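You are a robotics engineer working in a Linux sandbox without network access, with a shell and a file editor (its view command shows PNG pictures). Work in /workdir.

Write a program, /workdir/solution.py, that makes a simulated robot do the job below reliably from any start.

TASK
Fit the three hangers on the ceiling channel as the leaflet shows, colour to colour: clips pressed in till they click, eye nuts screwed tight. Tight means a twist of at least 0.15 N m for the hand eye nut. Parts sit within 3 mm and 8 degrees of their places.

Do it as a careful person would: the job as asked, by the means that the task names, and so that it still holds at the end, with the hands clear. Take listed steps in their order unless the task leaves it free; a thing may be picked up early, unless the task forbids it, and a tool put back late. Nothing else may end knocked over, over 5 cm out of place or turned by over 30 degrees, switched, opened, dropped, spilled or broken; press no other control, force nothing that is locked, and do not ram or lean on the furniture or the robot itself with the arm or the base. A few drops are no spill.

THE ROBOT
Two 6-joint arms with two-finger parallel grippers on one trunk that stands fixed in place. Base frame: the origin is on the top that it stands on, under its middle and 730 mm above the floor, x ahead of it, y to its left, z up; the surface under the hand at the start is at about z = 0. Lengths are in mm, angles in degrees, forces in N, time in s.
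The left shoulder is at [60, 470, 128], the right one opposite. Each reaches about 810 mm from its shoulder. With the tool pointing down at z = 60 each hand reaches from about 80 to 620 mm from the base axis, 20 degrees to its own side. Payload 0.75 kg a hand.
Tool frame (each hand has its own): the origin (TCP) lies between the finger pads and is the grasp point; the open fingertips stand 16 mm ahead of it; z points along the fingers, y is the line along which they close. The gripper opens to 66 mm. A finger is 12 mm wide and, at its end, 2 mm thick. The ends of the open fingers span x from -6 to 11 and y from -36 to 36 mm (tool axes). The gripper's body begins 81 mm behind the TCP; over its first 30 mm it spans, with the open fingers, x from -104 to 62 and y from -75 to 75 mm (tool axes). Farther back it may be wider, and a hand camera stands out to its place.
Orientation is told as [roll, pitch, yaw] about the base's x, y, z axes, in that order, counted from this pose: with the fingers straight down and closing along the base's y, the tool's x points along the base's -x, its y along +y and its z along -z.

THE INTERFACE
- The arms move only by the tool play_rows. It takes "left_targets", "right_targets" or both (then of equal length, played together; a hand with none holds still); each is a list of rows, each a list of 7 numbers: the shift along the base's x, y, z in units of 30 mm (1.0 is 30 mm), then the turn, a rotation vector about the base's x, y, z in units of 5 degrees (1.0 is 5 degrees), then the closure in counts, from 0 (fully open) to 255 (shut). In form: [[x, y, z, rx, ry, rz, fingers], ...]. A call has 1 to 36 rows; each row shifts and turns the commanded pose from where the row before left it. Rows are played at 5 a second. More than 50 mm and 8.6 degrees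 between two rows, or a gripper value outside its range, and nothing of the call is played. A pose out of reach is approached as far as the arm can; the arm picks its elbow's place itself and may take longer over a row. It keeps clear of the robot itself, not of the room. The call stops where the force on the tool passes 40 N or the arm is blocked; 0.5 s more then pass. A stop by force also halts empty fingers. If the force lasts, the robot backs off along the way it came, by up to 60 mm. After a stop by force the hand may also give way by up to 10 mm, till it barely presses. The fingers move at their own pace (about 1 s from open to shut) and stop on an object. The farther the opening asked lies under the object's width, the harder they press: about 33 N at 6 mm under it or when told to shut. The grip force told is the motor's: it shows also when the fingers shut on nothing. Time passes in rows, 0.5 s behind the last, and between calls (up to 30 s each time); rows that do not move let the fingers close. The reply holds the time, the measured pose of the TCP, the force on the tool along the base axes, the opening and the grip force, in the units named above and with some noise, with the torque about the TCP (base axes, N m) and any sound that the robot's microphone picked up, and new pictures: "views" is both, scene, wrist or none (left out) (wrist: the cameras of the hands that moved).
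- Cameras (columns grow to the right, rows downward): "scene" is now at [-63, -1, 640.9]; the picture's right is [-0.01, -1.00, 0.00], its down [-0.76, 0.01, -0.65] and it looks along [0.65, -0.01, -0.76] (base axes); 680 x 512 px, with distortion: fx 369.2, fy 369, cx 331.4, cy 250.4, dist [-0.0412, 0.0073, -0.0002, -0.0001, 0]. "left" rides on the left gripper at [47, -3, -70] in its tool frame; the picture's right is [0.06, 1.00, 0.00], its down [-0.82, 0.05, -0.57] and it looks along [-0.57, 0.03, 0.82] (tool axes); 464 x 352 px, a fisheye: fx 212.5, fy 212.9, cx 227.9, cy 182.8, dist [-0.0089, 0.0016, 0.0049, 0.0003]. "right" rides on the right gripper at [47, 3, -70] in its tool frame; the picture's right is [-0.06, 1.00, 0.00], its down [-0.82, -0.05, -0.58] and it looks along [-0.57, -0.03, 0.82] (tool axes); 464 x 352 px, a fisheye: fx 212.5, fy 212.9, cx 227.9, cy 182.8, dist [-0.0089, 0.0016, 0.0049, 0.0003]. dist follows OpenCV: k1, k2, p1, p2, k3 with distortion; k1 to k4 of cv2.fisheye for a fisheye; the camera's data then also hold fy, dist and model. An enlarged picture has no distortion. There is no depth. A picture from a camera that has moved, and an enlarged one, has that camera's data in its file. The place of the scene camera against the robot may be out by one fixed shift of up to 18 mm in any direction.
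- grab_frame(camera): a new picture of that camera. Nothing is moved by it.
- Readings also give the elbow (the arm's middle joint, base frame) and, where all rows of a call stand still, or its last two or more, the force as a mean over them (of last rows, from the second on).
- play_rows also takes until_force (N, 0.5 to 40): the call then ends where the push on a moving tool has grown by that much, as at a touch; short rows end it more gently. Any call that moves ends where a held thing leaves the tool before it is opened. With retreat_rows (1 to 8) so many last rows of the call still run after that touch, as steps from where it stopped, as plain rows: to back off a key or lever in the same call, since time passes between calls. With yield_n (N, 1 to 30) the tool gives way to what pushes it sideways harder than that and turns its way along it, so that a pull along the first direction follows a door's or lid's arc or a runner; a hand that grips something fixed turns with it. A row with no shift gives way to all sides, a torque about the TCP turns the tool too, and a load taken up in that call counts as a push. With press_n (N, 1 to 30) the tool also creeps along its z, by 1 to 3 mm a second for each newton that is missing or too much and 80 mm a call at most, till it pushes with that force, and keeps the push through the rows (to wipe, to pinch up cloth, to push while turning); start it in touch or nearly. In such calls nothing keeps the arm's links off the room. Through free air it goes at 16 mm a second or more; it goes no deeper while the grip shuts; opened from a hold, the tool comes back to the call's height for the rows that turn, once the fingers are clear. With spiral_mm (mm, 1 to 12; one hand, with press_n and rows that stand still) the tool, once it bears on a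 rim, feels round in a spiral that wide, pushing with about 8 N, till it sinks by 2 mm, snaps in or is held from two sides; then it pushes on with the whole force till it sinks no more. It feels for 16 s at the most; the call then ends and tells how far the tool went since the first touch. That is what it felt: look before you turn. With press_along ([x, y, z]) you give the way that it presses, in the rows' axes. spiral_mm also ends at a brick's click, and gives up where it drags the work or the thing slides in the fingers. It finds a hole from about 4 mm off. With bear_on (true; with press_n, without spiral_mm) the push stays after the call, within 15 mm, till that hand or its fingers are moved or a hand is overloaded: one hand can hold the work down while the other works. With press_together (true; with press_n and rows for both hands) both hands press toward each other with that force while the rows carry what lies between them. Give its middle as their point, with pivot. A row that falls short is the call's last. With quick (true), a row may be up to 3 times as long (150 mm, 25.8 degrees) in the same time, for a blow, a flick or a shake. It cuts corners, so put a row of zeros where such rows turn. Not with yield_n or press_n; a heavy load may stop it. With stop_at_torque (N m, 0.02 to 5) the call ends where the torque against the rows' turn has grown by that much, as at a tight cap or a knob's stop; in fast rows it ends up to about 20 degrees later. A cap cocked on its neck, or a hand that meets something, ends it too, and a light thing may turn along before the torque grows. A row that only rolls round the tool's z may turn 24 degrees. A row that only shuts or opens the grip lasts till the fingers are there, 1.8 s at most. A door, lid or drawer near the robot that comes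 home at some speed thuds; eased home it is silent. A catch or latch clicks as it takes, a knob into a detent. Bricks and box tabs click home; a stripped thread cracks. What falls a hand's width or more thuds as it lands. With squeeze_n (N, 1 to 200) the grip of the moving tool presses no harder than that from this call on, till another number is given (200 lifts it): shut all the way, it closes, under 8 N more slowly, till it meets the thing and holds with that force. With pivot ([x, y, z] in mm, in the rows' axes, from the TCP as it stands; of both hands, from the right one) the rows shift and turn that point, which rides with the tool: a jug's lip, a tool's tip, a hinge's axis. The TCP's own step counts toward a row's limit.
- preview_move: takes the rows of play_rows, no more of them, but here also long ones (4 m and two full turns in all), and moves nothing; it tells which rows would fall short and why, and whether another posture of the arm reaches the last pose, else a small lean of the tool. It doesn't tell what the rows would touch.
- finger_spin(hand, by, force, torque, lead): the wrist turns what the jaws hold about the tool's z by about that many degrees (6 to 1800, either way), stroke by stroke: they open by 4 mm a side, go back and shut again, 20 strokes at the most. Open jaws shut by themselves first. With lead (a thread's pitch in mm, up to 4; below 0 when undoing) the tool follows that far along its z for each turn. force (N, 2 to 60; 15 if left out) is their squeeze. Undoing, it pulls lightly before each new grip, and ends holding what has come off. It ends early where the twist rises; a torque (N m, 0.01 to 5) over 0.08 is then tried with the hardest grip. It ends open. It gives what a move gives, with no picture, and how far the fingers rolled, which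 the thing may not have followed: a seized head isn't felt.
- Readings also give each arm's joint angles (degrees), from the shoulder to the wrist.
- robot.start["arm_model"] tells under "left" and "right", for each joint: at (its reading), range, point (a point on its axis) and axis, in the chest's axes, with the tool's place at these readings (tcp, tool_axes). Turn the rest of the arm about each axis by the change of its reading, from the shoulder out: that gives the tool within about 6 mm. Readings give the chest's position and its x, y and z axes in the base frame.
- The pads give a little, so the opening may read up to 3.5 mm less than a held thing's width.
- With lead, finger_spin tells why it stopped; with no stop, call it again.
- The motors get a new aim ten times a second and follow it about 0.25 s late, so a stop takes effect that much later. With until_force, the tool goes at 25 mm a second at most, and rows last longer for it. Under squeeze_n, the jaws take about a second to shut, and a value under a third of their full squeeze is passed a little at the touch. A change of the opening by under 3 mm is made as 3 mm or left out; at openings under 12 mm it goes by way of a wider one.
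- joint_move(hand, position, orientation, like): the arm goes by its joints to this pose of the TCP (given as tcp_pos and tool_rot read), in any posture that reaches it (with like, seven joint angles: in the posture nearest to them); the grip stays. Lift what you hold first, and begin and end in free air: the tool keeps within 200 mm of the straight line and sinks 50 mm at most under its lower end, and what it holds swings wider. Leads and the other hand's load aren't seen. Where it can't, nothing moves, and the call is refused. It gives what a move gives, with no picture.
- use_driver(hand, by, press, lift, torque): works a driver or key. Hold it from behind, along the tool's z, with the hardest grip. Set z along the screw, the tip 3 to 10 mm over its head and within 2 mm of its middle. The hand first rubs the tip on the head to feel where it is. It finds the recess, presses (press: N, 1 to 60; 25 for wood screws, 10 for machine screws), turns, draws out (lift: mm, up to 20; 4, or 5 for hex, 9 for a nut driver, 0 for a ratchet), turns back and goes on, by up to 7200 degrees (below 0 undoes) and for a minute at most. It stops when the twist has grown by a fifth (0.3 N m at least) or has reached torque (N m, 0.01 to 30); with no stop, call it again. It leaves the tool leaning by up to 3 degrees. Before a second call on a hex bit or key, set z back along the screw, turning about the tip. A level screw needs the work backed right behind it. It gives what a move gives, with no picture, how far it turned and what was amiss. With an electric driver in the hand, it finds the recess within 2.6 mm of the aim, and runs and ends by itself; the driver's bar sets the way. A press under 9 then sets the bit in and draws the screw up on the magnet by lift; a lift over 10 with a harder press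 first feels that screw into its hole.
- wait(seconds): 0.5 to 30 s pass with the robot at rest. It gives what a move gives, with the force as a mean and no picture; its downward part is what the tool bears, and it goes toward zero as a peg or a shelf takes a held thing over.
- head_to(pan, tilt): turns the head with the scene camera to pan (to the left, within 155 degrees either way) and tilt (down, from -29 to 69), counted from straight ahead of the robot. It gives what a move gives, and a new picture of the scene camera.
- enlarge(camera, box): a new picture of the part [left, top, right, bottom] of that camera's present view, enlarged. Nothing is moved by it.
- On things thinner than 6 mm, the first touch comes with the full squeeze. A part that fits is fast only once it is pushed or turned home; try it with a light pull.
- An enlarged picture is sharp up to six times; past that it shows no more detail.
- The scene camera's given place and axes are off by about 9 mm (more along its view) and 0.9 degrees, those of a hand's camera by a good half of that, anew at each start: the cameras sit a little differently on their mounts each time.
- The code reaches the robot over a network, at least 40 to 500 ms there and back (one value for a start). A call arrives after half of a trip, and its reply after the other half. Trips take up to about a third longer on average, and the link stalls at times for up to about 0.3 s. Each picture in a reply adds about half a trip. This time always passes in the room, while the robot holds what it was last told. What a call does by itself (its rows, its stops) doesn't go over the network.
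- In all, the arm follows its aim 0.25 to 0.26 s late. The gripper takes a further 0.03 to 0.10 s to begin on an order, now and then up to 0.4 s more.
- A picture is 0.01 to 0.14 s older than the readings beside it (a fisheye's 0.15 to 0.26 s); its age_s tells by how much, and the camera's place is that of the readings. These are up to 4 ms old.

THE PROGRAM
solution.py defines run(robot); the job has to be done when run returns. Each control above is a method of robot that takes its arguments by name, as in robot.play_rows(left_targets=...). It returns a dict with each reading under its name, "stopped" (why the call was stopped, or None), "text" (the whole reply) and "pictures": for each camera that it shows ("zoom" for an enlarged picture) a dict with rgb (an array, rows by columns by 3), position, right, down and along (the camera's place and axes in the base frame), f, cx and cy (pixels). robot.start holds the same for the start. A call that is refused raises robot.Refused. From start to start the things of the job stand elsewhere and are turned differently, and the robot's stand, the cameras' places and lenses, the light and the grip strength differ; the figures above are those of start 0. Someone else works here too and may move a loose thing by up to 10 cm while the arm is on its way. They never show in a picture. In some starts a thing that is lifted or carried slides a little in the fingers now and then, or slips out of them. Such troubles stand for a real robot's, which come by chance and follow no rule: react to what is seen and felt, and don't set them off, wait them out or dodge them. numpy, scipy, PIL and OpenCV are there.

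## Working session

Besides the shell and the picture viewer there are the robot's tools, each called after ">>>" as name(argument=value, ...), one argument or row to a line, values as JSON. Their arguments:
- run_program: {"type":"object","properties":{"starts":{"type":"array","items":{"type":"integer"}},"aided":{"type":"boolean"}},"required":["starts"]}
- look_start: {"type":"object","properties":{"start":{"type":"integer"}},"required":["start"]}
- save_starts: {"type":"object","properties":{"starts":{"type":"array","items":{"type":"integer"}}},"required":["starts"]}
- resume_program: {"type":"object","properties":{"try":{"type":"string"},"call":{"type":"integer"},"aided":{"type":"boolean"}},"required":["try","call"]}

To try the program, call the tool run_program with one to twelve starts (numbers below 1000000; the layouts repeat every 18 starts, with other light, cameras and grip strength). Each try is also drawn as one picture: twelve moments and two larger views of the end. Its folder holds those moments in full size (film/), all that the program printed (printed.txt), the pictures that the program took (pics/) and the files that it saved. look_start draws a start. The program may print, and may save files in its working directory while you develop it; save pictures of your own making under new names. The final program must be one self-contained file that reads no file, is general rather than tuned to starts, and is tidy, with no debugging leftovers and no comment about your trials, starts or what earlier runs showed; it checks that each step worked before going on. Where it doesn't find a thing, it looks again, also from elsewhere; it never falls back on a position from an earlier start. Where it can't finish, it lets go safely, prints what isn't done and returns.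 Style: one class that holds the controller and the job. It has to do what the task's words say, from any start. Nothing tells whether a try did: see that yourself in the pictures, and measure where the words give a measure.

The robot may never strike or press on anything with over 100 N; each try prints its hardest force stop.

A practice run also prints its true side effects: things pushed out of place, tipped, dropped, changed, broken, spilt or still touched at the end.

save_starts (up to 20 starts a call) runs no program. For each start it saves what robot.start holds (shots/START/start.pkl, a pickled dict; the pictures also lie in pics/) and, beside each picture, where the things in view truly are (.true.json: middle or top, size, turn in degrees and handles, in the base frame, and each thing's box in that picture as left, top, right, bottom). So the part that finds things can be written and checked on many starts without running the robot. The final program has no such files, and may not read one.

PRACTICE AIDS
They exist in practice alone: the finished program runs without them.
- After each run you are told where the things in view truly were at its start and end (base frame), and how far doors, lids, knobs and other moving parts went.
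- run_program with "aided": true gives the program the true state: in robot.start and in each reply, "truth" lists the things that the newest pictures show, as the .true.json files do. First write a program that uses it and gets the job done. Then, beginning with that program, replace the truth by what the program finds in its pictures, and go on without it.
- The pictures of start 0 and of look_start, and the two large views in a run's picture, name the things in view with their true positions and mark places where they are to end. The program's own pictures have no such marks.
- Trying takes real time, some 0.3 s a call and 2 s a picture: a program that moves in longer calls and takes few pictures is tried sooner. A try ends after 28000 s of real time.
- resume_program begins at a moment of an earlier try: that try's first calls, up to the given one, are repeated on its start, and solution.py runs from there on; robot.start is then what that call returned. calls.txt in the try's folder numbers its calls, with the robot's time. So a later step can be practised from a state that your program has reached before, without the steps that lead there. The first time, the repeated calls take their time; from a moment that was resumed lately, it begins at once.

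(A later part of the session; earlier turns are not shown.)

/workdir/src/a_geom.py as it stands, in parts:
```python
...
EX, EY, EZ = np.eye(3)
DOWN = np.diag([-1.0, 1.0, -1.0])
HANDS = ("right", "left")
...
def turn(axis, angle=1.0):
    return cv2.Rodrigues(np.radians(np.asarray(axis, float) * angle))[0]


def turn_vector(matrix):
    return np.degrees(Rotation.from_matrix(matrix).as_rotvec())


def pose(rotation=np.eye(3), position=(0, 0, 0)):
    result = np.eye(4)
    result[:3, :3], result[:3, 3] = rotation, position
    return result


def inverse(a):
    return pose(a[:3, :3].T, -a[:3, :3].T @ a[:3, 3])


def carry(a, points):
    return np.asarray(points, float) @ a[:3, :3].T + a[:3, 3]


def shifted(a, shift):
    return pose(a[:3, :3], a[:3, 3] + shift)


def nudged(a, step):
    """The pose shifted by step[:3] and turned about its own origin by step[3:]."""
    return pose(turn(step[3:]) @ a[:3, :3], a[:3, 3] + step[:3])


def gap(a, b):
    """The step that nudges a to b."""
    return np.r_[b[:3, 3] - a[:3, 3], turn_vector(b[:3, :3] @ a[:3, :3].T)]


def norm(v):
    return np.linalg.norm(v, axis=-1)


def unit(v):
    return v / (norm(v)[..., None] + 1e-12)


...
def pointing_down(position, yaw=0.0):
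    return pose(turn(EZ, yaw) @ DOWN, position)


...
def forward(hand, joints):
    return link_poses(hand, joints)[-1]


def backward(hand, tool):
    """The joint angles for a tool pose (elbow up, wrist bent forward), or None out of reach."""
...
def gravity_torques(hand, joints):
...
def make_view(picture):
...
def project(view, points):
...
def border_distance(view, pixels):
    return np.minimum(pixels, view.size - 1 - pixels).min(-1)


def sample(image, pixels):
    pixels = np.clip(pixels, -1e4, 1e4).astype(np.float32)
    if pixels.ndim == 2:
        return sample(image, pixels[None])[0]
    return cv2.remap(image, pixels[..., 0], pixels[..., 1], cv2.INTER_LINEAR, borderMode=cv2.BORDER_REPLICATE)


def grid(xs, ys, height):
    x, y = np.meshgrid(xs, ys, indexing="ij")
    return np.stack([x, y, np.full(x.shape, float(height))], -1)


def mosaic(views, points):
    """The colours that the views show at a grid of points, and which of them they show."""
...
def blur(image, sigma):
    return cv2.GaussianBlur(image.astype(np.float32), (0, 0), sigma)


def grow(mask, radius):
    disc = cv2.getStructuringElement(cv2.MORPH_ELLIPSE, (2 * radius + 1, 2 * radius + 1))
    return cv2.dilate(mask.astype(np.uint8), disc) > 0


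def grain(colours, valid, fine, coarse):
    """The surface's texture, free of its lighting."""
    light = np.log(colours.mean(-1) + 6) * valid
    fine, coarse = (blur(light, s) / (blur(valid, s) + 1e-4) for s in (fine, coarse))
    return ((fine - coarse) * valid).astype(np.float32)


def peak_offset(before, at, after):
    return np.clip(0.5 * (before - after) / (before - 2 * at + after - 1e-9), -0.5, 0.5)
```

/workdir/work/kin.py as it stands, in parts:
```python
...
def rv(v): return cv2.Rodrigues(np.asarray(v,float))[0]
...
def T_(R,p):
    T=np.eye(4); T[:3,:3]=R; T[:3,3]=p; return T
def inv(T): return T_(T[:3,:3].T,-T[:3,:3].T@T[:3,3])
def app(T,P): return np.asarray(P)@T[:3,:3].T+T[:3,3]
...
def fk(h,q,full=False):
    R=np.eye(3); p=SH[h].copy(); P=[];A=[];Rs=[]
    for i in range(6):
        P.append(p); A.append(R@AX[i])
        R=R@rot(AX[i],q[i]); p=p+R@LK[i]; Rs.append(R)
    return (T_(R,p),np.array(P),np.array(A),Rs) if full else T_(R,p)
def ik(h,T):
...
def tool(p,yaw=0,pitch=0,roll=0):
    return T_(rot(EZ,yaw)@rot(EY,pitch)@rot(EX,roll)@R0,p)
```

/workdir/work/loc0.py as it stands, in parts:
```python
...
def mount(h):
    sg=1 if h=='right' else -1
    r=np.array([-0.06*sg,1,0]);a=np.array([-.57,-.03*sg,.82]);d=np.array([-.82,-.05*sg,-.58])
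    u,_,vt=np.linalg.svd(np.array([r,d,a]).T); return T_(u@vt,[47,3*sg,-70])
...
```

```bash
cd /workdir/src; cat > b_board.py <<'EOF'


# ---------------------------------------------------------------- the board and its texture

BOARD_HALF, BOARD_TOP = np.array([162.5, 420.0]), 15.0


def woodiness(colours):
    """High on the light, yellow table and low on the brown board."""
    r, g, b = np.moveaxis(np.log(colours + 4), -1, 0)
    return g + 0.5 * (2 * g - r - b)


def board_outline():
    """Points round the board, in its own frame, and the way out of it at each."""
    t = np.linspace(-0.95, 0.95, 60)
    one, zero = np.ones_like(t), np.zeros_like(t)
    rim = np.vstack([np.c_[one, t, zero], np.c_[-one, t, zero], np.c_[t, one, zero], np.c_[t, -one, zero]])
    outward = np.trunc(rim)
    points = rim * np.r_[BOARD_HALF, 0]
    points[outward[:, 0] >= 0, 2] = BOARD_TOP
    return points, outward


def find_board(views):
    """The rough pose of the board, and how clearly its outline shows."""
    cell = 3.0
    xs, ys = np.arange(0, 750, cell), np.arange(-800, 800, cell)
    colours, seen = mosaic(views, grid(xs, ys, BOARD_TOP))
    slopes = [np.clip(g, -0.03, 0.03) * ~grow(~seen, 4) for g in np.gradient(blur(woodiness(colours), 2))]
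    points, outward = board_outline()
    best = (None, -np.inf)
    for yaw in np.arange(-24, 24.1, 1.5):
        for scale in (0.96, 1.0, 1.04):
            at = np.round((points @ turn(EZ, yaw).T)[:, :2] * scale / cell).astype(int)
            low, total = at.min(0), 0
            for slope, weight in zip(slopes, turn(EZ, yaw) @ outward.T):
                kernel = np.zeros(at.max(0) - low + 1, np.float32)
                kernel[tuple((at - low).T)] = weight / (0.03 * len(at))
                total = total + cv2.matchTemplate(slope.astype(np.float32), kernel, cv2.TM_CCORR)
            i, j = np.unravel_index(total.argmax(), total.shape)
            if total[i, j] > best[1]:
                best = (pose(turn(EZ, yaw), (xs[i - low[0]], ys[j - low[1]], 0)), total[i, j])
    return best


def camera_from_board(views, board):
    """Corrects the pose that the views share by the board's known size; gives the share of its outline that fits."""
    points, outward = board_outline()
    points, along = carry(board, points), np.cross(EZ, outward) @ board[:3, :3].T
    start, step, found = views[0].pose, np.zeros(6), []

    def misfit(trial):
        for each in views:
            each.pose = nudged(start, trial)
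        return np.concatenate([((project(v, p) - px) * n).sum(1) for v, p, px, n in found])

    for reach in (36, 18, 8, 4, 3):
        found.clear()
        for view in views:
            use = border_distance(view, project(view, points)) > reach + 4
            if not use.any():
                continue
            px = project(view, points[use])
            tangent = unit(project(view, points[use] + along[use]) - px)
            normal, offsets = tangent[:, ::-1] * [-1, 1], np.arange(-reach, reach + 0.1, 0.5)
            line = px[:, None] + normal[:, None] * offsets[:, None]
            profile = np.mean([sample(view.smooth, line + k * tangent[:, None]) for k in (-4, -2, 0, 2, 4)], 0)
            shade = profile.sum(-1) if reach < 5 else cv2.blur(woodiness(profile), (2 * (reach // 4) - 1, 1))
            rise = np.gradient(shade, axis=1)
            row, i = np.arange(len(px)), rise[:, 1:-1].argmax(1) + 1
            at = offsets[i] + 0.5 * peak_offset(rise[row, i - 1], rise[row, i], rise[row, i + 1])
            found.append((view, points[use], px + normal * at[:, None], normal))
        step = least_squares(misfit, step, loss="cauchy", f_scale=reach / 6, x_scale=[10, 10, 10, 1, 1, 1]).x
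        errors = misfit(step)
    return np.mean(np.abs(errors) < 1.5)


def beyond_board(board, points):
    """How far points lie outside the board's outline; negative over the board."""
    return (np.abs(carry(inverse(board), points)[..., :2]) - BOARD_HALF).max(-1)


def ground(board, points):
    return np.where(beyond_board(board, points) < 0, BOARD_TOP, 0.0)


def make_map(views, board):
    """The texture of board and table, millimetre by millimetre."""
    points = carry(board, grid(np.arange(-330, 330), np.arange(-560, 640), 0))
    points[..., 2] = ground(board, points)
    colours, seen = mosaic(views, points)
    x, y, _ = np.moveaxis(carry(inverse(board), points), -1, 0)
    outside = beyond_board(board, points)
    flat = (outside < -3) | (outside > 18)
    flat &= ~((np.abs(x + 65) < 42) & (np.abs(y) < 200)) & ~((x > 158) & (np.abs(y) < 270))
    return Record(points=points, valid=seen & flat, grain=grain(colours, seen & flat, 1.2, 6))


def match_texture(chart, view, stride, half, reach):
    """Patches of a hand camera's picture that are found again in the map: their places and pixels."""
    points, valid = chart.points[::stride, ::stride], chart.valid[::stride, ::stride]
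    rays = view.pose[:3, 3] - points
    steep = rays[..., 2] > 0.38 * norm(rays)
    if not steep.any():
        return np.zeros((0, 3)), np.zeros((0, 2))
    rows, cols = np.nonzero(steep)
    part = np.s_[max(rows.min() - reach, 0):rows.max() + reach, max(cols.min() - reach, 0):cols.max() + reach]
    points, pixels = points[part], project(view, points[part])
    valid = valid[part] & steep[part] & (border_distance(view, pixels) > 1) & (norm(pixels - view.centre) < 228)
    valid &= sample(view.hidden, pixels) == 0
    seen = grain(sample(view.smooth if stride > 1 else view.rgb, pixels), valid, 1.2 / stride ** 0.5, 6 / stride)
    known = (blur(chart.grain, 0.65 * stride) if stride > 1 else chart.grain)[::stride, ::stride][part]
    known = cv2.copyMakeBorder(known, reach, reach, reach, reach, cv2.BORDER_CONSTANT)
    whole = cv2.erode(valid.astype(np.uint8), np.ones((2 * half + 1,) * 2, np.uint8), borderValue=0)
    spacing = half if whole.sum() > 150 * half ** 2 else half // 2
    places, found = [], []
    for i, j in np.argwhere(whole[::spacing, ::spacing]) * spacing:
        window = known[i - half:i + half + 2 * reach + 1, j - half:j + half + 2 * reach + 1]
        score = cv2.matchTemplate(window, seen[i - half:i + half + 1, j - half:j + half + 1], cv2.TM_CCOEFF_NORMED)
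        p, q = np.unravel_index(score.argmax(), score.shape)
        if score[p, q] > 0.5 and 0 < p < 2 * reach and 0 < q < 2 * reach:
            di = p - reach + peak_offset(*score[p - 1:p + 2, q])
            dj = q - reach + peak_offset(*score[p, q - 1:q + 2])
            places.append(points[i, j] + di * unit((points[1, 0] - points[0, 0]) * [1, 1, 0]) * stride
                          + dj * unit((points[0, 1] - points[0, 0]) * [1, 1, 0]) * stride)
            found.append(pixels[i, j])
    return np.reshape(places, (-1, 3)), np.reshape(found, (-1, 2))


def locate_camera(chart, view, lost):
    """Corrects a hand camera's pose by the texture; gives the pose's covariance, or None if it isn't found."""
    start = view.pose
    stages = ((2, 14, 32, (24, 10, 4, 2)), (2, 12, 8, (4, 2))) if lost else ()
    for stride, half, reach, scales in stages + ((1, 14, 7, (2, 0.7)), (1, 14, 3, (0.4,))):
        places, pixels = match_texture(chart, view, stride, half, reach)
        if len(places) < 15:
            view.pose = start
            return None
        before, step = view.pose, np.zeros(6)

        def misfit(trial):
            view.pose = nudged(before, trial)
            return np.r_[(project(view, places) - pixels).ravel(), trial / [30, 30, 30, 8, 8, 8]]

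        for scale in scales:
            solved = least_squares(misfit, step, loss="cauchy", f_scale=scale, x_scale=[3, 3, 3, 1, 1, 1])
            step = solved.x
        errors = norm(misfit(step)[:-6].reshape(-1, 2))
    if np.sum(errors < 1) < max(15, 0.55 * len(errors)):
        view.pose = start
        return None
    return np.linalg.inv(solved.jac.T @ solved.jac) * (2 * np.median(errors)) ** 2


# ---------------------------------------------------------------- the arms' true poses

# Spreads of: the shoulder's place, the joints' zeros, their sag per N m, the camera's place and turn on its mount.
ERROR_SPREAD = np.array([20, 20, 2] + [2.0] * 6 + [0.01, 0.03, 0.1, 0.3, 0.3, 0.05] + [4, 4, 6] + [0.6] * 3)
SIGHTING_NOISE = np.diag(np.array([0.25] * 3 + [0.07] * 3) ** 2)


def true_tool(hand, errors, joints, torques=None):
    torques = gravity_torques(hand, joints) if torques is None else torques
    return shifted(forward(hand, joints + errors[3:9] + errors[9:15] * torques), errors[:3])


def true_mount(mount, errors):
    return mount @ nudged(np.eye(4), errors[15:])


def joints_for(hand, errors, tool):
    """The joint readings at which the tool truly has this pose, or None out of reach."""
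    joints = backward(hand, shifted(tool, -errors[:3]))
    if joints is None:
        return None
    joints = joints - errors[3:9]
    return joints - errors[9:15] * gravity_torques(hand, joints)


def fit_errors(hand, mount, sightings, errors):
    """The arm's errors that explain best where its camera was seen to be."""
    def misfit(trial):
        camera = true_mount(mount, trial)
        gaps = [s.weight @ gap(true_tool(hand, trial, s.joints, s.torques) @ camera, s.camera) for s in sightings]
        return np.concatenate(gaps + [trial / ERROR_SPREAD])

    return least_squares(misfit, errors, loss="soft_l1", f_scale=2, x_scale=ERROR_SPREAD, max_nfev=12, ftol=1e-4).x
EOF
cat > /workdir/work/t_fing.py <<'EOF'
import sys,glob,json,time,pickle; sys.path.insert(0,'/workdir/work')
exec(open('/workdir/src/a_geom.py').read()+open('/workdir/src/b_board.py').read())
np.set_printoptions(precision=2,suppress=True,linewidth=200)
def load(path):
    j=json.load(open(path[:-4]+'.json')); j['rgb']=cv2.imread(path)[...,::-1].copy(); return make_view(j)
L=pickle.load(open('runs/004_start0/log.pkl','rb'))
for n,k,r in L:
    if 'pictures' in r and 'right' in r['pictures']:
        v=make_view(r['pictures']['right']); T=pose(Rotation.from_euler('xyz',r['right_tool_rot'],degrees=True).as_matrix()@DOWN,r['right_tcp_pos'])
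        M=inverse(T)@v.told; print(M[:3,3],turn_vector(M[:3,:3]),r['right_grip_width'])
EOF
cd /workdir; python3 work/t_fing.py
```

```text
[ 47.38   3.73 -70.07] [-26.96 -28.59  90.26] 66.1
[ 46.95   3.64 -70.39] [-26.98 -28.56  90.24] 66.1
[ 47.4    3.6  -69.97] [-26.97 -28.59  90.27] 66.1
[ 46.66   3.22 -70.2 ] [-26.88 -28.59  90.3 ] 66.1
[ 46.57   2.94 -70.02] [-26.9  -28.61  90.22] 66.1
[ 46.43   2.35 -70.25] [-26.79 -28.54  90.19] 66.1
[ 46.95   3.51 -70.15] [-26.89 -28.6   90.24] 66.1
[ 46.76   3.46 -69.41] [-26.82 -28.7   90.17] 66.1
[ 46.55   3.12 -69.32] [-26.89 -28.64  90.15] 0.0
[ 46.94   3.37 -69.52] [-26.83 -28.59  90.21] 33.0
```

```bash
cd /workdir; cat > work/t_fing.py <<'EOF'
import sys,glob,json,time,pickle; sys.path.insert(0,'/workdir/work')
exec(open('/workdir/src/a_geom.py').read()+open('/workdir/src/b_board.py').read())
np.set_printoptions(precision=2,suppress=True,linewidth=200)
for i in range(0,18,2):
    r=pickle.load(open(f'shots/{i}/start.pkl','rb')); o=[]
    for h in HANDS:
        v=make_view(r['pictures'][h]); T=pose(Rotation.from_euler('xyz',r[h+'_tool_rot'],degrees=True).as_matrix()@DOWN,r[h+'_tcp_pos'])
        M=inverse(T)@v.told; o+=[M[:3,3],turn_vector(M[:3,:3]),v.focal[0],v.size]
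    print(i,*o,r['pictures']['scene']['rgb'].shape)
L=pickle.load(open('runs/004_start0/log.pkl','rb'))
for n,k,r in L[5:22]:
    T=pose(Rotation.from_euler('xyz',r['right_tool_rot'],degrees=True).as_matrix()@DOWN,r['right_tcp_pos'])
    q=np.array(r['right_joint angles'])[[0,1,3,4,5,6]]
    print(r['right_tcp_pos'],q,gap(T,forward('right',q)),r['right_elbow'])
EOF
python3 work/t_fing.py
```

```text
0 [ 47.38   3.73 -70.07] [-26.96 -28.59  90.26] 212.5 [464 352] [ 47.14  -2.93 -69.84] [-28.11 -26.5   83.71] 212.5 [464 352] (512, 680, 3)
2 [ 46.78   2.21 -70.17] [-26.92 -28.47  90.22] 212.5 [464 352] [ 47.03  -2.5  -69.81] [-28.1  -26.42  83.67] 212.5 [464 352] (512, 680, 3)
4 [ 47.33   2.35 -70.29] [-26.86 -28.54  90.18] 212.5 [464 352] [ 47.24  -2.74 -69.81] [-28.14 -26.43  83.63] 212.5 [464 352] (512, 680, 3)
6 [ 48.13   3.06 -70.38] [-26.87 -28.56  90.26] 212.5 [464 352] [ 46.92  -2.96 -69.7 ] [-28.16 -26.49  83.66] 212.5 [464 352] (512, 680, 3)
8 [ 46.61   2.51 -70.39] [-26.82 -28.52  90.22] 212.5 [464 352] [ 47.75  -2.72 -69.62] [-28.05 -26.48  83.66] 212.5 [464 352] (512, 680, 3)
10 [ 47.6    1.88 -70.26] [-26.97 -28.53  90.18] 212.5 [464 352] [ 46.87  -2.52 -69.83] [-28.18 -26.45  83.59] 212.5 [464 352] (512, 680, 3)
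12 [ 47.88   2.19 -70.46] [-26.88 -28.54  90.16] 212.5 [464 352] [ 47.03  -2.78 -69.92] [-28.05 -26.54  83.58] 212.5 [464 352] (512, 680, 3)
14 [ 48.18   2.99 -70.66] [-26.86 -28.59  90.14] 212.5 [464 352] [ 47.03  -3.   -69.92] [-28.14 -26.45  83.53] 212.5 [464 352] (512, 680, 3)
16 [ 48.11   2.55 -70.26] [-26.93 -28.48  90.32] 212.5 [464 352] [ 47.24  -2.88 -69.41] [-28.15 -26.39  83.7 ] 212.5 [464 352] (512, 680, 3)
[276.9, -205.4, 146.0] [ 50.9  -0.6 106.6  -0.4  74.7  51.1] [ 0.05  0.23  0.24 -0.09  0.04  0.01] [94.8, -425.9, 429.0]
[277.0, -205.3, 146.1] [ 50.9  -0.6 106.6  -0.4  74.7  51.1] [-0.05  0.13  0.14 -0.09  0.04  0.01] [94.8, -425.9, 429.0]
[277.1, -205.1, 146.3] [ 50.9  -0.6 106.6  -0.4  74.7  51.1] [-0.15 -0.07 -0.06 -0.09  0.04  0.01] [94.8, -425.9, 429.0]
[277.1, -204.5, 147.9] [ 50.9  -0.6 106.3  -0.4  75.   51.1] [ 0.12 -0.34 -0.15 -0.09  0.04  0.01] [94.8, -425.9, 429.0]
[276.9, -204.7, 148.1] [ 50.9  -0.6 106.3  -0.4  75.1  51.1] [ 0.11 -0.41 -0.35 -0.06  0.1   0.1 ] [94.8, -425.9, 429.0]
[277.2, -204.6, 149.7] [ 50.9  -0.6 105.9  -0.4  75.5  51.1] [ 0.16 -0.08  0.07  0.03  0.    0.1 ] [94.8, -425.9, 429.0]
[277.1, -204.7, 149.9] [ 51.   -0.6 105.9  -0.4  75.6  51.2] [-0.42  0.13 -0.13 -0.04  0.06  0.1 ] [94.8, -425.9, 429.0]
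[277.3, -204.4, 150.9] [ 51.   -0.6 105.6  -0.4  75.8  51.2] [-0.14  0.42  0.39  0.03  0.   -0.  ] [94.8, -425.9, 429.0]
[277.3, -204.3, 151.1] [ 51.   -0.6 105.6  -0.4  75.8  51.2] [-0.14  0.32  0.19  0.03  0.   -0.  ] [94.8, -425.9, 429.0]
[277.6, -203.9, 151.1] [ 51.   -0.6 105.6  -0.4  75.7  51.2] [-0.22  0.19  0.18  0.01  0.04  0.  ] [94.8, -425.9, 429.0]
[277.9, -203.2, 151.6] [ 51.   -0.6 105.6  -0.4  75.6  51.2] [-0.31 -0.24 -0.32 -0.01  0.08  0.  ] [94.8, -425.9, 429.0]
[278.5, -202.6, 151.6] [ 51.   -0.6 105.6  -0.4  75.2  51.2] [-0.03  0.25 -0.33  0.    0.02  0.  ] [94.8, -425.9, 429.0]
[278.5, -202.5, 151.5] [ 51.   -0.6 105.6  -0.4  75.2  51.2] [-0.03  0.15 -0.23  0.    0.02  0.  ] [96.2, -425.9, 428.8]
[279.3, -201.3, 151.3] [ 51.   -0.6 105.6  -0.4  74.8  51.2] [ 0.05  0.03 -0.03  0.01 -0.03  0.  ] [96.2, -425.9, 428.8]
[279.2, -201.4, 150.5] [ 51.   -0.5 105.6  -0.4  74.8  51.2] [0.17 0.16 0.16 0.04 0.04 0.01] [96.2, -425.9, 428.8]
[279.1, -201.4, 149.6] [ 51.   -0.4 105.7  -0.4  74.8  51.2] [-0.01 -0.19 -0.05 -0.02  0.06  0.11] [96.1, -425.0, 428.0]
[278.6, -200.7, 148.7] [ 51.2  -0.2 105.7  -0.4  74.8  51.4] [-0.4  -0.07 -0.36 -0.07  0.09  0.11] [97.0, -425.1, 428.2]
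```

```bash
cd /workdir; cat > work/t_fric.py <<'EOF'
import sys,glob,json,time,pickle; sys.path.insert(0,'/workdir/work')
from kin import *
from vis import load
import kin
np.set_printoptions(precision=2,suppress=True,linewidth=200)
ns={}; exec(open('/workdir/src/a_geom.py').read(),ns)
rng=np.random.default_rng(1); TG={}
for h in ('right','left'):
    cmd=tool([270,540 if h=='left' else -540,280]); n=0; TG[h]=[ik(h,cmd)]
    while n<36:
        p=[rng.uniform(200,420),rng.uniform(-450,50) if h=='right' else rng.uniform(-50,300),rng.uniform(110,170)]
        T=tool(p,rng.uniform(-180,180),rng.uniform(-35,45) if n%2 else 0)
        q=ik(h,T)
        if q is None or q[2]<35 or abs(q[3])>100 or not 25<q[4]<115 or abs(q[5])>165: continue
        a=ik(h,cmd)
        pts=np.array([[x,y,z] for x in(-104,62) for y in (-75,75) for z in(-81,-160)]+[[0,0,16]])
        P=np.array([app(fk(h,a+(q-a)*t),pts) for t in np.linspace(0,1,15)]).reshape(-1,3)
        if P[:,2].min()<85 or P[:,0].max()>540 or (P[(P[:,1]>330)&(P[:,0]>430),2]<170).any(): continue
        cmd=T; n+=1; TG[h].append(q)
M={'right':T_(rv(np.radians([-26.9,-28.55,90.22])),[47.2,2.7,-70]),'left':T_(rv(np.radians([-28.12,-26.47,83.64])),[47.2,-2.8,-69.8])}
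for s in (0,13,11):
    for h in TG:
        F=sorted(glob.glob(f'runs/005_start{s}/pics/*_{h}.png'))[1:37]
        Q=np.array([ik(h,load(f).told@inv(M[h])) for f in F]); C=np.array(TG[h]); D=np.diff(C,axis=0); E=C[1:]-Q
        G=np.array([ns['gravity_torques'](h,q) for q in Q])
        print(s,h)
        for j in range(6):
            k=abs(D[:,j])>2; sg=np.sign(D[:,j])
            A=np.c_[np.ones(36),sg,G[:,j],sg*(abs(G[:,j])-abs(G[:,j]).mean())][k]
            x=np.linalg.lstsq(A,E[k,j],rcond=1e-6)[0]; x2=np.linalg.lstsq(A[:,:2],E[k,j],rcond=1e-6)[0]
            print('  J',j+1,x,'rms %.2f'%np.std(A@x-E[k,j]),'| simple',x2,'%.2f'%np.std(A[:,:2]@x2-E[k,j]),'G',G[:,j].min().round(2),G[:,j].max().round(2))
EOF
python3 work/t_fric.py
```

```text
0 right
  J 1 [-0.03  0.26  0.    0.  ] rms 0.36 | simple [-0.03  0.26] 0.36 G 0.0 0.0
  J 2 [-0.    0.52 -0.16  0.12] rms 0.52 | simple [-0.69  0.28] 0.57 G 0.79 8.96
  J 3 [ 1.57  0.42 -0.33 -1.03] rms 0.59 | simple [0.41 0.44] 0.62 G 3.34 4.14
  J 4 [0.03 0.5  3.47 3.45] rms 0.72 | simple [0.04 0.26] 0.76 G -0.27 0.38
  J 5 [-0.81  0.36  4.13  4.93] rms 0.50 | simple [-0.88  0.18] 0.62 G -0.32 0.3
  J 6 [ -0.29   0.2  232.82  93.16] rms 0.49 | simple [-0.22  0.01] 0.59 G -0.0 0.0
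0 left
  J 1 [0.02 0.2  0.   0.  ] rms 0.42 | simple [0.02 0.2 ] 0.42 G 0.0 0.0
  J 2 [ 0.65  0.71 -0.24  0.15] rms 0.55 | simple [-0.62  0.39] 0.65 G 2.67 8.83
  J 3 [ 4.74  0.52 -1.17  1.61] rms 0.68 | simple [0.35 0.55] 0.76 G 3.28 3.95
  J 4 [-0.19  0.66  4.6   2.35] rms 0.76 | simple [-0.02  0.43] 0.87 G -0.27 0.34
  J 5 [-0.97  0.33  5.28  2.99] rms 0.72 | simple [-1.2   0.04] 0.85 G -0.34 0.26
  J 6 [  0.06   0.33 260.83 190.17] rms 0.59 | simple [-0.02  0.12] 0.76 G -0.0 0.0
13 right
  J 1 [-0.05  0.28  0.    0.  ] rms 0.37 | simple [-0.05  0.28] 0.37 G 0.0 0.0
  J 2 [ 0.86  0.6  -0.26  0.02] rms 0.60 | simple [-0.52  0.22] 0.68 G 0.81 9.04
  J 3 [ 0.79  0.42 -0.14 -0.62] rms 0.87 | simple [0.28 0.42] 0.88 G 3.35 4.14
  J 4 [0.04 0.49 3.37 2.86] rms 0.74 | simple [0.07 0.26] 0.79 G -0.27 0.38
  J 5 [-0.84  0.38  5.38  5.69] rms 0.73 | simple [-0.95  0.14] 0.86 G -0.33 0.3
  J 6 [ -0.34   0.27 225.54  89.41] rms 0.58 | simple [-0.17  0.07] 0.67 G -0.0 0.01
13 left
  J 1 [-0.05  0.2   0.    0.  ] rms 0.43 | simple [-0.05  0.2 ] 0.43 G 0.0 0.0
  J 2 [ 0.32  0.6  -0.2   0.08] rms 0.60 | simple [-0.75  0.36] 0.65 G 2.71 8.84
  J 3 [ 1.89  0.47 -0.35  2.38] rms 0.84 | simple [0.49 0.45] 0.92 G 3.29 3.95
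  J 4 [-0.2   0.65  3.88  1.26] rms 0.87 | simple [-0.04  0.45] 0.96 G -0.27 0.34
  J 5 [-0.94  0.23  4.74  2.69] rms 0.83 | simple [-1.15 -0.03] 0.92 G -0.34 0.27
  J 6 [  0.05   0.23 249.37 401.42] rms 0.71 | simple [0.   0.05] 0.87 G -0.0 0.0
11 right
  J 1 [-0.13  0.26  0.    0.  ] rms 0.38 | simple [-0.13  0.26] 0.38 G 0.0 0.0
  J 2 [ 0.35  0.53 -0.18  0.1 ] rms 0.43 | simple [-0.46  0.27] 0.50 G 0.79 8.94
  J 3 [ 0.16  0.44 -0.01 -0.56] rms 0.59 | simple [0.16 0.44] 0.60 G 3.35 4.14
  J 4 [0.06 0.64 4.51 4.5 ] rms 0.72 | simple [0.09 0.34] 0.79 G -0.27 0.38
  J 5 [-0.92  0.37  4.23  5.35] rms 0.67 | simple [-1.01  0.18] 0.77 G -0.33 0.3
  J 6 [ -0.33   0.26 216.74 146.86] rms 0.51 | simple [-0.23  0.04] 0.61 G -0.0 0.0
11 left
  J 1 [-0.05  0.25  0.    0.  ] rms 0.42 | simple [-0.05  0.25] 0.42 G 0.0 0.0
  J 2 [ 0.42  0.6  -0.22  0.1 ] rms 0.61 | simple [-0.81  0.31] 0.68 G 2.69 8.82
  J 3 [ 2.51  0.47 -0.49  1.86] rms 0.85 | simple [0.62 0.47] 0.91 G 3.29 3.95
  J 4 [-0.06  0.66  4.84  2.78] rms 0.80 | simple [0.13 0.43] 0.92 G -0.27 0.35
  J 5 [-1.09  0.26  5.03  3.  ] rms 0.87 | simple [-1.3  -0.02] 0.97 G -0.34 0.26
  J 6 [ -0.02   0.28 275.12 166.1 ] rms 0.63 | simple [-0.12  0.07] 0.79 G -0.0 0.0
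```

```bash
cd /workdir/src; cat > e_robot.py <<'EOF'


# ---------------------------------------------------------------- the controller and the job

FULL_OPENING = 66.0
SLACK = np.array([0.35, 0.5, 0.65, 0.65, 0.3, 0.4])  # how far a moving joint trails its command
PARK = {"left": (270, 540, 280), "right": (270, -540, 280)}


class Setback(Exception):
    """A step did not work out."""


class HangerFitter:
    def __init__(self, robot):
        self.robot, self.reading = robot, robot.start
        self.arms = {}
        for hand in HANDS:
            arm = self.arms[hand] = Record(joints=None, strain=np.zeros(6), closure=0, errors=np.zeros(21),
                                           sightings=[], held=None)
            self.take_reading(hand)
            arm.mount = inverse(forward(hand, arm.joints)) @ make_view(robot.start["pictures"][hand]).told
        self.scene = make_view(robot.start["pictures"]["scene"])
        self.board = self.chart = None

    # ------------------------------------------------------------ readings and moves

    def call(self, name, **arguments):
        reply = getattr(self.robot, name)(**arguments)
        if "right_tcp_pos" in reply:
            self.reading = reply
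            for hand in HANDS:
                self.take_reading(hand)
        return reply

    def take_reading(self, hand):
        """Updates the joints, which the tool's pose tells more finely than their own readings."""
        arm, reading = self.arms[hand], self.reading
        rotation = Rotation.from_euler("xyz", reading[hand + "_tool_rot"], degrees=True).as_matrix() @ DOWN
        coarse = np.delete(reading[hand + "_joint angles"], 2) * ([-1, 1, 1, -1, 1, -1] if hand == "left" else 1)
        fine = backward(hand, pose(rotation, reading[hand + "_tcp_pos"]))
        joints = fine if fine is not None and np.abs(fine - coarse).max() < 1.5 else coarse
        if arm.joints is not None:
            arm.strain = arm.strain - (joints - arm.joints)
        arm.joints = joints

    def tool(self, hand):
        return true_tool(hand, self.arms[hand].errors, self.arms[hand].joints)

    def opening(self, hand):
        return self.reading[hand + "_grip_width"]

    def send(self, hand, commands, **options):
        """Plays commanded joint angles as rows, and gives the last reply."""
        arm = self.arms[hand]
        for first in range(0, len(commands), 36):
            part = commands[first:first + 36]
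            poses = [forward(hand, q) for q in [arm.joints + arm.strain] + list(part)]
            rows = [(gap(a, b) / [30, 30, 30, 5, 5, 5]).tolist() + [arm.closure] for a, b in zip(poses, poses[1:])]
            arm.strain = part[-1] - arm.joints
            reply = self.call("play_rows", **{hand + "_targets": rows}, **options)
            if reply["stopped"]:
                break
        return reply

    def follow(self, hand, path, pace=1.0, rest=1, **options):
        """Moves through joint angles, leading each joint by its slack in the way that it goes."""
        arm = self.arms[hand]
        before, last, commands = arm.joints, arm.joints + arm.strain, []
        for joints in path:
            command = joints + SLACK * np.clip((joints - before) / 0.12, -1, 1)
            steps = 1
            while True:
                between = [last + (command - last) * t for t in np.linspace(0, 1, steps + 1)]
                poses = [forward(hand, q) for q in between]
                sizes = np.array([gap(a, b) for a, b in zip(poses, poses[1:])])
                excess = max(norm(sizes[:, :3]).max() / (42 * pace), norm(sizes[:, 3:]).max() / (8 * pace))
                if excess <= 1:
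                    break
                steps = max(steps + 1, int(steps * excess))
            commands += between[1:]
            before, last = joints, command
        return self.send(hand, commands + [last] * rest, **options)

    def joints_at(self, hand, tool):
        joints = joints_for(hand, self.arms[hand].errors, tool)
        if joints is None:
            raise Setback("a place is out of reach")
        return joints

    def line(self, hand, goal, spacing=15.0, **options):
        """Moves the tool straight to a true pose."""
        start = self.tool(hand)
        step = gap(start, goal)
        count = int(max(norm(step[:3]) / spacing, norm(step[3:]) / (spacing / 2.5))) + 1
        path = [self.joints_at(hand, nudged(start, step * (i + 1) / count)) for i in range(count)]
        return self.follow(hand, path, **options)

    def grip(self, hand, opening, **options):
        arm = self.arms[hand]
        arm.closure = int(round(255 * (1 - np.clip(opening / FULL_OPENING, 0, 1))))
        return self.send(hand, [arm.joints + arm.strain] * 2, **options)

    # ------------------------------------------------------------ looking

    def enlarge(self, camera, box):
        return make_view(self.call("enlarge", camera=camera, box=[int(x) for x in box])["pictures"]["zoom"])

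    def scene_tiles(self, region, zoom):
        """Enlarged pictures of the scene camera that together show the points of a region."""
        pixels = np.clip(project(self.scene, region), 0, self.scene.size)
        size, low, high = self.scene.size / zoom, pixels.min(0), pixels.max(0)
        counts = np.maximum(np.ceil((high - low - size) / (0.88 * size)), 0).astype(int) + 1
        corners = [np.linspace(a, b - s, n) if n > 1 else [(a + b - s) / 2]
                   for a, b, s, n in zip(low, high, size, counts)]
        views = []
        for corner in grid(*corners, 0).reshape(-1, 3)[:, :2]:
            corner = np.clip(corner, 0, self.scene.size - size)
            if (np.abs(pixels - corner - size / 2) <= size / 2).all(1).any():
                views.append(self.enlarge("scene", np.r_[corner, corner + size]))
                views[-1].pose = self.scene.pose
        return views

    def survey(self):
        """Finds the board, corrects the scene camera by it and maps the texture on and round it."""
        for pan, tilt in ((-8, 56), (10, 50), (-28, 50), (-8, 66)):
            self.scene = make_view(self.call("head_to", pan=pan, tilt=tilt)["pictures"]["scene"])
            board, clearness = find_board([self.scene])
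            if clearness < 0.3:
                continue
            region = carry(board, grid(np.linspace(-250, 215, 9), np.linspace(-500, 520, 15), 0)).reshape(-1, 3)
            views = self.scene_tiles(region, 1000 / self.scene.focal[0])
            if camera_from_board(views, board) > 0.6:
                self.scene.pose, self.board, self.chart = views[0].pose, board, make_map(views, board)
                return views
        raise Setback("the board with the channel is not to be seen")

    def camera(self, hand):
        arm = self.arms[hand]
        return self.tool(hand) @ true_mount(arm.mount, arm.errors)

    def hand_view(self, hand, box=None):
        if box is None:
            view = make_view(self.call("grab_frame", camera=hand)["pictures"][hand])
        else:
            view = self.enlarge(hand, box)
        view.pose = self.camera(hand)
        view.hidden = finger_mask(view, self.tool(hand), self.opening(hand))
        return view

    def sight(self, hand):
        """Finds the hand camera's true pose from the texture, and learns the arm's errors from it."""
        arm, view = self.arms[hand], self.hand_view(hand)
        expected = view.pose
        spread = locate_camera(self.chart, view, lost=len(arm.sightings) < 4)
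        if spread is not None:
            weight = np.linalg.cholesky(np.linalg.inv(spread + SIGHTING_NOISE)).T
            arm.sightings.append(Record(joints=arm.joints, torques=gravity_torques(hand, arm.joints),
                                        camera=view.pose, weight=weight))
            arm.errors = fit_errors(hand, arm.mount, arm.sightings, arm.errors)
            self.log("sight", hand, gap(expected, view.pose), gap(self.camera(hand), view.pose))
        view.pose = self.camera(hand)
        return spread is not None

    def log(self, *a):
        print("%6.1f" % self.reading["t"], *a)
EOF
cat > c_shapes.py <<'EOF'


def finger_mask(view, tool, opening):
    mask = np.zeros(view.size[::-1], np.uint8)
    for side in (-1, 1):
        corners = [(x, side * (opening / 2 + y), z) for z, xs, ys in
                   ((18, (-8, 9), (-2, 4)), (-30, (-14, 16), (-2, 38)), (-60, (-18, 18), (-2, 50))) for x in xs for y in ys]
        pixels = np.clip(project(view, carry(tool, corners)), -5000, 5000)
        cv2.fillConvexPoly(mask, cv2.convexHull(pixels.astype(np.int32)), 255)
    return mask
EOF
cat > /workdir/work/lib.py <<'EOF'
import glob, pickle, json, time
_src=''.join(open(f).read() for f in sorted(glob.glob('/workdir/src/*.py')))
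open('/tmp/_all.py','w').write(_src)
exec(compile(_src,'/tmp/_all.py','exec'))
np.set_printoptions(precision=2,suppress=True,linewidth=220)
def load(path):
    j=json.load(open(path[:-4]+'.json')); j['rgb']=cv2.imread(path)[...,::-1].copy(); return make_view(j)
def pack(v): return dict(vars(v),smooth=None)
def unpack(d):
    v=Record(**d); v.smooth=cv2.GaussianBlur(v.rgb.astype(np.float32),(0,0),0.9); return v
EOF
cat > /workdir/solution.py <<'EOF'
import sys; sys.path.insert(0,'/workdir/work')
from lib import *
def run(robot):
    s=HangerFitter(robot); D={'views':[]}
    try: body(s,D)
    finally:
        D['arms']=s.arms; D['board']=s.board; D['scene']=pack(s.scene); pickle.dump(D,open('data.pkl','wb'))
def body(s,D):
    def go(h,T,n=0,**k):
        q=s.joints_at(h,T); q0=s.arms[h].joints; s.follow(h,[q],**k); a=s.arms[h]
        s.log('go',gap(T,s.tool(h)),'strain',a.strain,np.sign(q-q0).astype(int))
        for i in range(n):
            s.follow(h,[q],rest=0); s.log('  fine',gap(T,s.tool(h)),'strain',a.strain)
    for h in HANDS:
        s.line(h,shifted(s.tool(h),[0,0,max(0,250-s.tool(h)[2,3])])); go(h,pointing_down(PARK[h]))
    D['tiles']=[pack(v) for v in s.survey()]
    h='right'
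    def tl(p,yaw,pitch=0): return pose(turn(EZ,yaw)@turn(EY,pitch)@DOWN,p)
    for T in (tl([260,-330,170],0),tl([240,-150,150],120),tl([380,-250,150],-90,25),tl([200,-30,130],0,20),tl([330,-120,130],-40,-25),tl([300,-350,130],150,20),tl([220,-200,130],-100,0),tl([340,-60,130],60,30)):
        go(h,T); print(s.sight(h))
    print(s.arms[h].errors)
    def zoom(P,r,name):
        v=s.hand_view(h); D['views'].append((name+'_full',pack(v),s.tool(h),s.arms[h].joints,s.opening(h)))
        px=project(v,np.array(P)+np.array([[x,y,z] for x in (-r,r) for y in (-r,r) for z in (-r,r)])*.7); c=(px.min(0)+px.max(0))/2; w=max(np.ptp(px,axis=0).max()/2,20)
        c=np.clip(c,w,v.size-w)
        v=s.hand_view(h,np.r_[c-w,c+w]); D['views'].append((name,pack(v),s.tool(h),s.arms[h].joints,s.opening(h)))
    B=s.board@pose(position=(-347.5,93,0))
    for name,P,r,poses in (('chan',[278,-93,22],45,[(0,0,70),(90,0,70),(0,30,80),(90,30,80)]),('nut',[343,-349,22],45,[(0,0,65),(90,20,65),(-90,30,70),(150,20,70)]),('damp',[469,-243,28],25,[(120,0,80),(90,20,80),(-90,20,80)])):
        P=carry(B,P)
        for yaw,pitch,z in poses:
            go(h,tl([P[0],P[1],150],yaw,pitch)); go(h,tl([P[0],P[1],z],yaw,pitch),n=4); s.sight(h); zoom(P,r,name); go(h,tl([P[0],P[1],150],yaw,pitch))
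    for yaw,pitch,op in ((0,-75,66),(30,-75,30),(60,-60,66),(0,0,66),(90,0,66),(140,0,30),(90,50,66)):
        T=tl([330,-200,170],yaw,pitch); go(h,T); s.grip(h,op)
        px=project(s.scene,carry(s.tool(h),[0,0,-70])); w=np.array([110,83])
        v=s.enlarge('scene',np.r_[px-w,px+w]); v.pose=s.scene.pose; D['views'].append(('grip',pack(v),s.tool(h),s.arms[h].joints,s.opening(h)))
    s.grip(h,66); go(h,pointing_down(PARK[h]))
    h='left'
    for T in (tl([260,300,190],0),tl([240,150,150],-120),tl([330,200,150],90,25),tl([200,30,130],0,20),tl([330,120,130],40,-25),tl([250,250,130],-150,20),tl([220,200,130],100,0),tl([340,100,130],-60,30)):
        go(h,T); print(s.sight(h))
    print(s.arms[h].errors)
    for name,P,r,poses in (('clipg',[192,176,36],40,[(0,0,90),(90,20,90),(-90,30,90),(-170,30,90)]),('clipb',[402,357,29],40,[(0,0,110),(-90,0,110),(45,30,110)])):
        P=carry(B,P)
        for yaw,pitch,z in poses:
            go(h,tl([P[0],P[1],170],yaw,pitch)); go(h,tl([P[0],P[1],z],yaw,pitch),n=2); s.sight(h); zoom(P,r,name); go(h,tl([P[0],P[1],170],yaw,pitch))
EOF
```

```text
(no output)
```

>>> run_program(
  starts=[0],
)

```text
start 0: the program crashed; ended at 46 s after 25 calls; force stops 0; side effects: none; picture: runs/006_start0/film.png
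truly, at the start (base frame, mm): rubber damper middle [464.0, -3.0, 28.0], turned -147.0 degrees; rubber damper middle [481.0, -89.0, 28.0], turned 97.0 degrees; rubber damper middle [469.0, -243.0, 28.0], turned 107.0 degrees; hanger clip middle [192.0, 176.0, 36.0], turned 179.0 degrees; hand eye nut middle [226.0, -336.0, 22.0], turned -23.0 degrees; hanger clip middle [402.0, 357.0, 29.0], turned -5.0 degrees; hand eye nut middle [376.0, -440.0, 22.0], turned -175.0 degrees; hanger clip middle [431.0, 144.0, 36.0], turned 39.0 degrees; hand eye nut middle [343.0, -349.0, 22.0], turned -113.0 degrees; orange work t-shirt middle [542.0, 449.0, 44.0], its own corners (two of the hem, then the upper outer ends) [[550.0, 355.0, 4.0], [523.0, 459.0, 2.0], [671.0, 368.0, 12.0], [483.0, 380.0, 1.0]], the middle of its top edge [574.0, 559.0, 4.0], 12% lying open; ceiling channel middle [278.0, -93.0, 24.0], turned -90.0 degrees; hanger kit board middle [348.0, -93.0, 14.0], turned -90.0 degrees
truly, at the end (base frame, mm): rubber damper middle [464.0, -3.0, 28.0], turned -147.0 degrees; rubber damper middle [481.0, -89.0, 28.0], turned 97.0 degrees; rubber damper middle [469.0, -243.0, 28.0], turned 107.0 degrees; hanger clip middle [192.0, 176.0, 36.0], turned 179.0 degrees; hand eye nut middle [226.0, -336.0, 22.0], turned -23.0 degrees; hanger clip middle [402.0, 357.0, 29.0], turned -5.0 degrees; hand eye nut middle [376.0, -440.0, 22.0], turned -175.0 degrees; hanger clip middle [431.0, 144.0, 36.0], turned 39.0 degrees; hand eye nut middle [343.0, -349.0, 22.0], turned -113.0 degrees; ceiling channel middle [278.0, -93.0, 24.0], turned -90.0 degrees; hanger kit board middle [348.0, -93.0, 14.0], turned -90.0 degrees; orange work t-shirt middle [542.0, 449.0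, 44.0], its own corners (two of the hem, then the upper outer ends) [[550.0, 355.0, 4.0], [523.0, 459.0, 2.0], [671.0, 368.0, 12.0], [483.0, 380.0, 1.0]], the middle of its top edge [574.0, 559.0, 4.0], 12% lying open; hanger leaflet middle [620.0, -93.0, 133.0], turned -90.0 degrees
   2.7 go [-0.7  2.4  1.6  1.   0.   0.3] strain [-0.03 -0.5  -0.35 -0.49 -0.33  0.04] [-1 -1 -1  1  1 -1]
   5.4 go [-2.1 -3.6  1.6 -0.9 -0.1 -0.2] strain [ 0.26 -0.1   0.66  0.25 -0.3   0.28] [ 1 -1  1 -1  1  1]
  11.7 go [ 0.5 -4.  -2.  -0.6 -0.4  0.1] strain [0.6  0.78 0.03 0.09 0.03 0.59] [ 1  1  1 -1 -1  1]
  11.7 sight right [-0.29 13.06  7.53 -1.78 -1.56  3.94] [-0.33  0.3  -0.3  -0.05 -0.12 -0.05]
True
  16.5 go [-1.6   2.05 -2.61  0.06  1.29 -0.19] strain [ 0.6  -0.18 -0.34 -0.53 -0.53 -0.03] [ 1  1 -1  1 -1 -1]
  16.5 sight right [ 3.01  3.95 -4.84  0.76  0.75 -0.08] [ 0.12  0.03 -0.07  0.    0.03  0.03]
True
  23.8 go [-2.14  0.12 -5.92 -0.89  1.25 -0.58] strain [-0.74 -1.14  0.5   1.29 -0.47 -0.98] [-1 -1  1  1 -1  1]
  23.8 sight right [-4.45  2.43  1.28 -0.44 -0.77 -0.56] [-1.91 -0.45  1.4   0.15 -0.51 -0.06]
True
  28.0 go [ 1.28 -2.06 -5.24 -1.18 -0.7   0.29] strain [ 0.13  0.01 -0.72  0.49  0.17 -0.62] [ 1  1 -1 -1  1 -1]
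  28.0 sight right [ 2.85  0.35  1.25  0.05  0.44 -0.18] [ 0.2   0.09  0.19 -0.01  0.13 -0.12]
True
  31.7 go [ 0.13 -1.63 -8.82 -1.88 -0.08  0.26] strain [-0.64 -1.75  0.43  0.29 -0.58  0.18] [-1 -1  1 -1 -1  1]
  31.7 sight right [-3.42  1.51 -0.48  0.27 -0.2   0.12] [-0.82 -0.33  0.06  0.09 -0.15  0.05]
True
  38.0 go [-3.4  -0.87 -2.85  0.32  1.75 -0.11] strain [ 0.37 -0.75  0.66 -1.06 -0.83  1.13] [-1 -1  1  1 -1 -1]
  38.0 sight right [-0.4  -1.09 -0.27 -0.19 -0.47 -0.16] [-0.22 -0.68 -0.26 -0.04 -0.21 -0.07]
True
  46.1 go [-2.64 -0.62 -2.4  -1.58  0.99 -0.06] strain [-0.01 -0.51 -0.06  0.64 -1.14 -0.02] [ 1  1 -1  1  1  1]
  46.1 sight right [-0.4  -1.9  -0.58  0.11 -0.16 -0.15] [-0.42 -1.13 -0.44  0.09 -0.13 -0.12]
True
Traceback (most recent call last):
  File "solution.py", line 5, in run
    try: body(s,D)
         ~~~~^^^^^
  File "solution.py", line 20, in body
    go(h,T); print(s.sight(h))
    ~~^^^^^
  File "solution.py", line 10, in go
    q=s.joints_at(h,T); q0=s.arms[h].joints; s.follow(h,[q],**k); a=s.arms[h]
  File "/tmp/_all.py", line 496, in joints_at
    raise Setback("a place is out of reach")
lib.Setback: a place is out of reach
```

```bash
cd /workdir/src; python3 - <<'EOF'
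s=open('e_robot.py').read()
a=s.index('    def follow('); b=s.index('    def joints_at(')
s=s[:a]+'''    def follow(self, hand, path, pace=0.8, rest=1, **options):
        """Eases through joint angles, leading each joint by its slack in the way that it goes."""
        arm = self.arms[hand]
        path, droop = np.vstack([arm.joints, path]), arm.strain - arm.tension
        dense, leads = [path[0]], [arm.tension]
        for a, b in zip(path, path[1:]):
            count = int(np.abs(b - a).max() / 4) + 1
            dense += [a + (b - a) * (i + 1) / count for i in range(count)]
            share = np.clip((b - a) / 0.06, -1, 1)
            leads += [SLACK * share + leads[-1] * (1 - np.abs(share)) * 0.5] * count
        poses = [forward(hand, q) for q in dense]
        steps = np.array([gap(a, b) for a, b in zip(poses, poses[1:])])
        sizes = np.max([norm(steps[:, :3]) / 40, norm(steps[:, 3:]) / 6.5, np.abs(np.diff(dense, axis=0)).max(1) / 12], 0)
        lengths = np.r_[0, np.cumsum(sizes + 1e-6)]
        times = eased(lengths[-1], pace)
        wanted = np.array([np.interp(times, lengths, column) for column in np.transpose(dense)]).T
        commands = wanted + droop + np.array(leads)[np.searchsorted(lengths, times - 1e-9)]
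        reply = self.send(hand, np.vstack([commands] + [commands[-1]] * rest), **options)
        moved = (np.abs(arm.joints - path[0]) > 0.12) & (np.abs(path[-1] - path[-2]) > 0.06)
        arm.tension = np.where(moved, leads[-1], np.clip(arm.strain - droop, -SLACK, SLACK))
        return reply

    def settle(self, hand, goal, within=0.4, tries=5):
        """Corrects the tool's pose till it is at the goal."""
        for _ in range(tries):
            error = gap(self.tool(hand), goal)
            if norm(error[:3]) < within and norm(error[3:]) < within:
                break
            self.follow(hand, [self.joints_at(hand, goal)], pace=0.15, rest=0)

'''+s[b:]
s=s.replace("strain=np.zeros(6), closure=0,","strain=np.zeros(6), tension=np.zeros(6), closure=0,")
s=s.replace('''class Setback(''','''def eased(length, pace):
    """The distances after each row of a move that speeds up to pace and slows down again."""
    count = 1
    while True:
        rows = np.arange(count)
        speeds = np.minimum(pace, np.minimum(0.2 * (rows + 1), 0.04 * (count - rows) ** 1.6))
        if speeds.sum() >= length:
            return np.cumsum(speeds) * length / speeds.sum()
        count += 1


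class Setback(''')
open('e_robot.py','w').write(s)
s=open('/workdir/solution.py').read()
s=s.replace("tl([340,-60,130],60,30)","tl([300,-160,130],60,30)").replace("tl([340,100,130],-60,30)","tl([300,180,130],-60,30)")
s=s.replace("""        q=s.joints_at(h,T); q0""","""        q=joints_for(h,s.arms[h].errors,T)
        if q is None or (q<JOINT_LOW).any() or (q>JOINT_HIGH).any(): print('skip',q); return
        q0""").replace("s.follow(h,[q],rest=0); s.log('  fine',gap(T,s.tool(h)),'strain',a.strain)","dq=q-a.joints; s.follow(h,[q],pace=.15,rest=0); s.log('  fine',gap(T,s.tool(h)),'dq',dq,'left',q-a.joints,'u',a.tension)").replace("s.follow(h,[q],**k); a=s.arms[h]","s.follow(h,[q],**k); a=s.arms[h]")
s=s.replace("def run(robot):\n","def run(robot):\n    import sys; sys.stdout=open('out.txt','w')\n")
open('/workdir/solution.py','w').write(s)
EOF
```

```text
(no output)
```

>>> run_program(
  starts=[0],
)

```text
start 0: the program ran to its end; ended at 494 s after 245 calls; force stops 0; side effects: none; picture: runs/007_start0/film.png
truly, at the start (base frame, mm): rubber damper middle [464.0, -3.0, 28.0], turned -147.0 degrees; rubber damper middle [481.0, -89.0, 28.0], turned 97.0 degrees; rubber damper middle [469.0, -243.0, 28.0], turned 107.0 degrees; hanger clip middle [192.0, 176.0, 36.0], turned 179.0 degrees; hand eye nut middle [226.0, -336.0, 22.0], turned -23.0 degrees; hanger clip middle [402.0, 357.0, 29.0], turned -5.0 degrees; hand eye nut middle [376.0, -440.0, 22.0], turned -175.0 degrees; hanger clip middle [431.0, 144.0, 36.0], turned 39.0 degrees; hand eye nut middle [343.0, -349.0, 22.0], turned -113.0 degrees; orange work t-shirt middle [542.0, 449.0, 44.0], its own corners (two of the hem, then the upper outer ends) [[550.0,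 355.0, 4.0], [523.0, 459.0, 2.0], [671.0, 368.0, 12.0], [483.0, 380.0, 1.0]], the middle of its top edge [574.0, 559.0, 4.0], 12% lying open; ceiling channel middle [278.0, -93.0, 24.0], turned -90.0 degrees; hanger kit board middle [348.0, -93.0, 14.0], turned -90.0 degrees
truly, at the end (base frame, mm): rubber damper middle [464.0, -3.0, 28.0], turned -147.0 degrees; rubber damper middle [481.0, -89.0, 28.0], turned 97.0 degrees; rubber damper middle [469.0, -243.0, 28.0], turned 107.0 degrees; hanger clip middle [192.0, 176.0, 36.0], turned 179.0 degrees; hand eye nut middle [226.0, -336.0, 22.0], turned -23.0 degrees; hanger clip middle [402.0, 357.0, 29.0], turned -5.0 degrees; hand eye nut middle [376.0, -440.0, 22.0], turned -175.0 degrees; hanger clip middle [431.0, 144.0, 36.0], turned 39.0 degrees; hand eye nut middle [343.0, -349.0, 22.0], turned -113.0 degrees; orange work t-shirt middle [542.0, 449.0, 44.0], its own corners (two of the hem, then the upper outer ends) [[550.0, 355.0, 4.0], [523.0, 459.0, 2.0], [671.0, 368.0, 12.0], [483.0, 380.0, 1.0]], the middle of its top edge [574.0, 559.0, 4.0], 12% lying open
```

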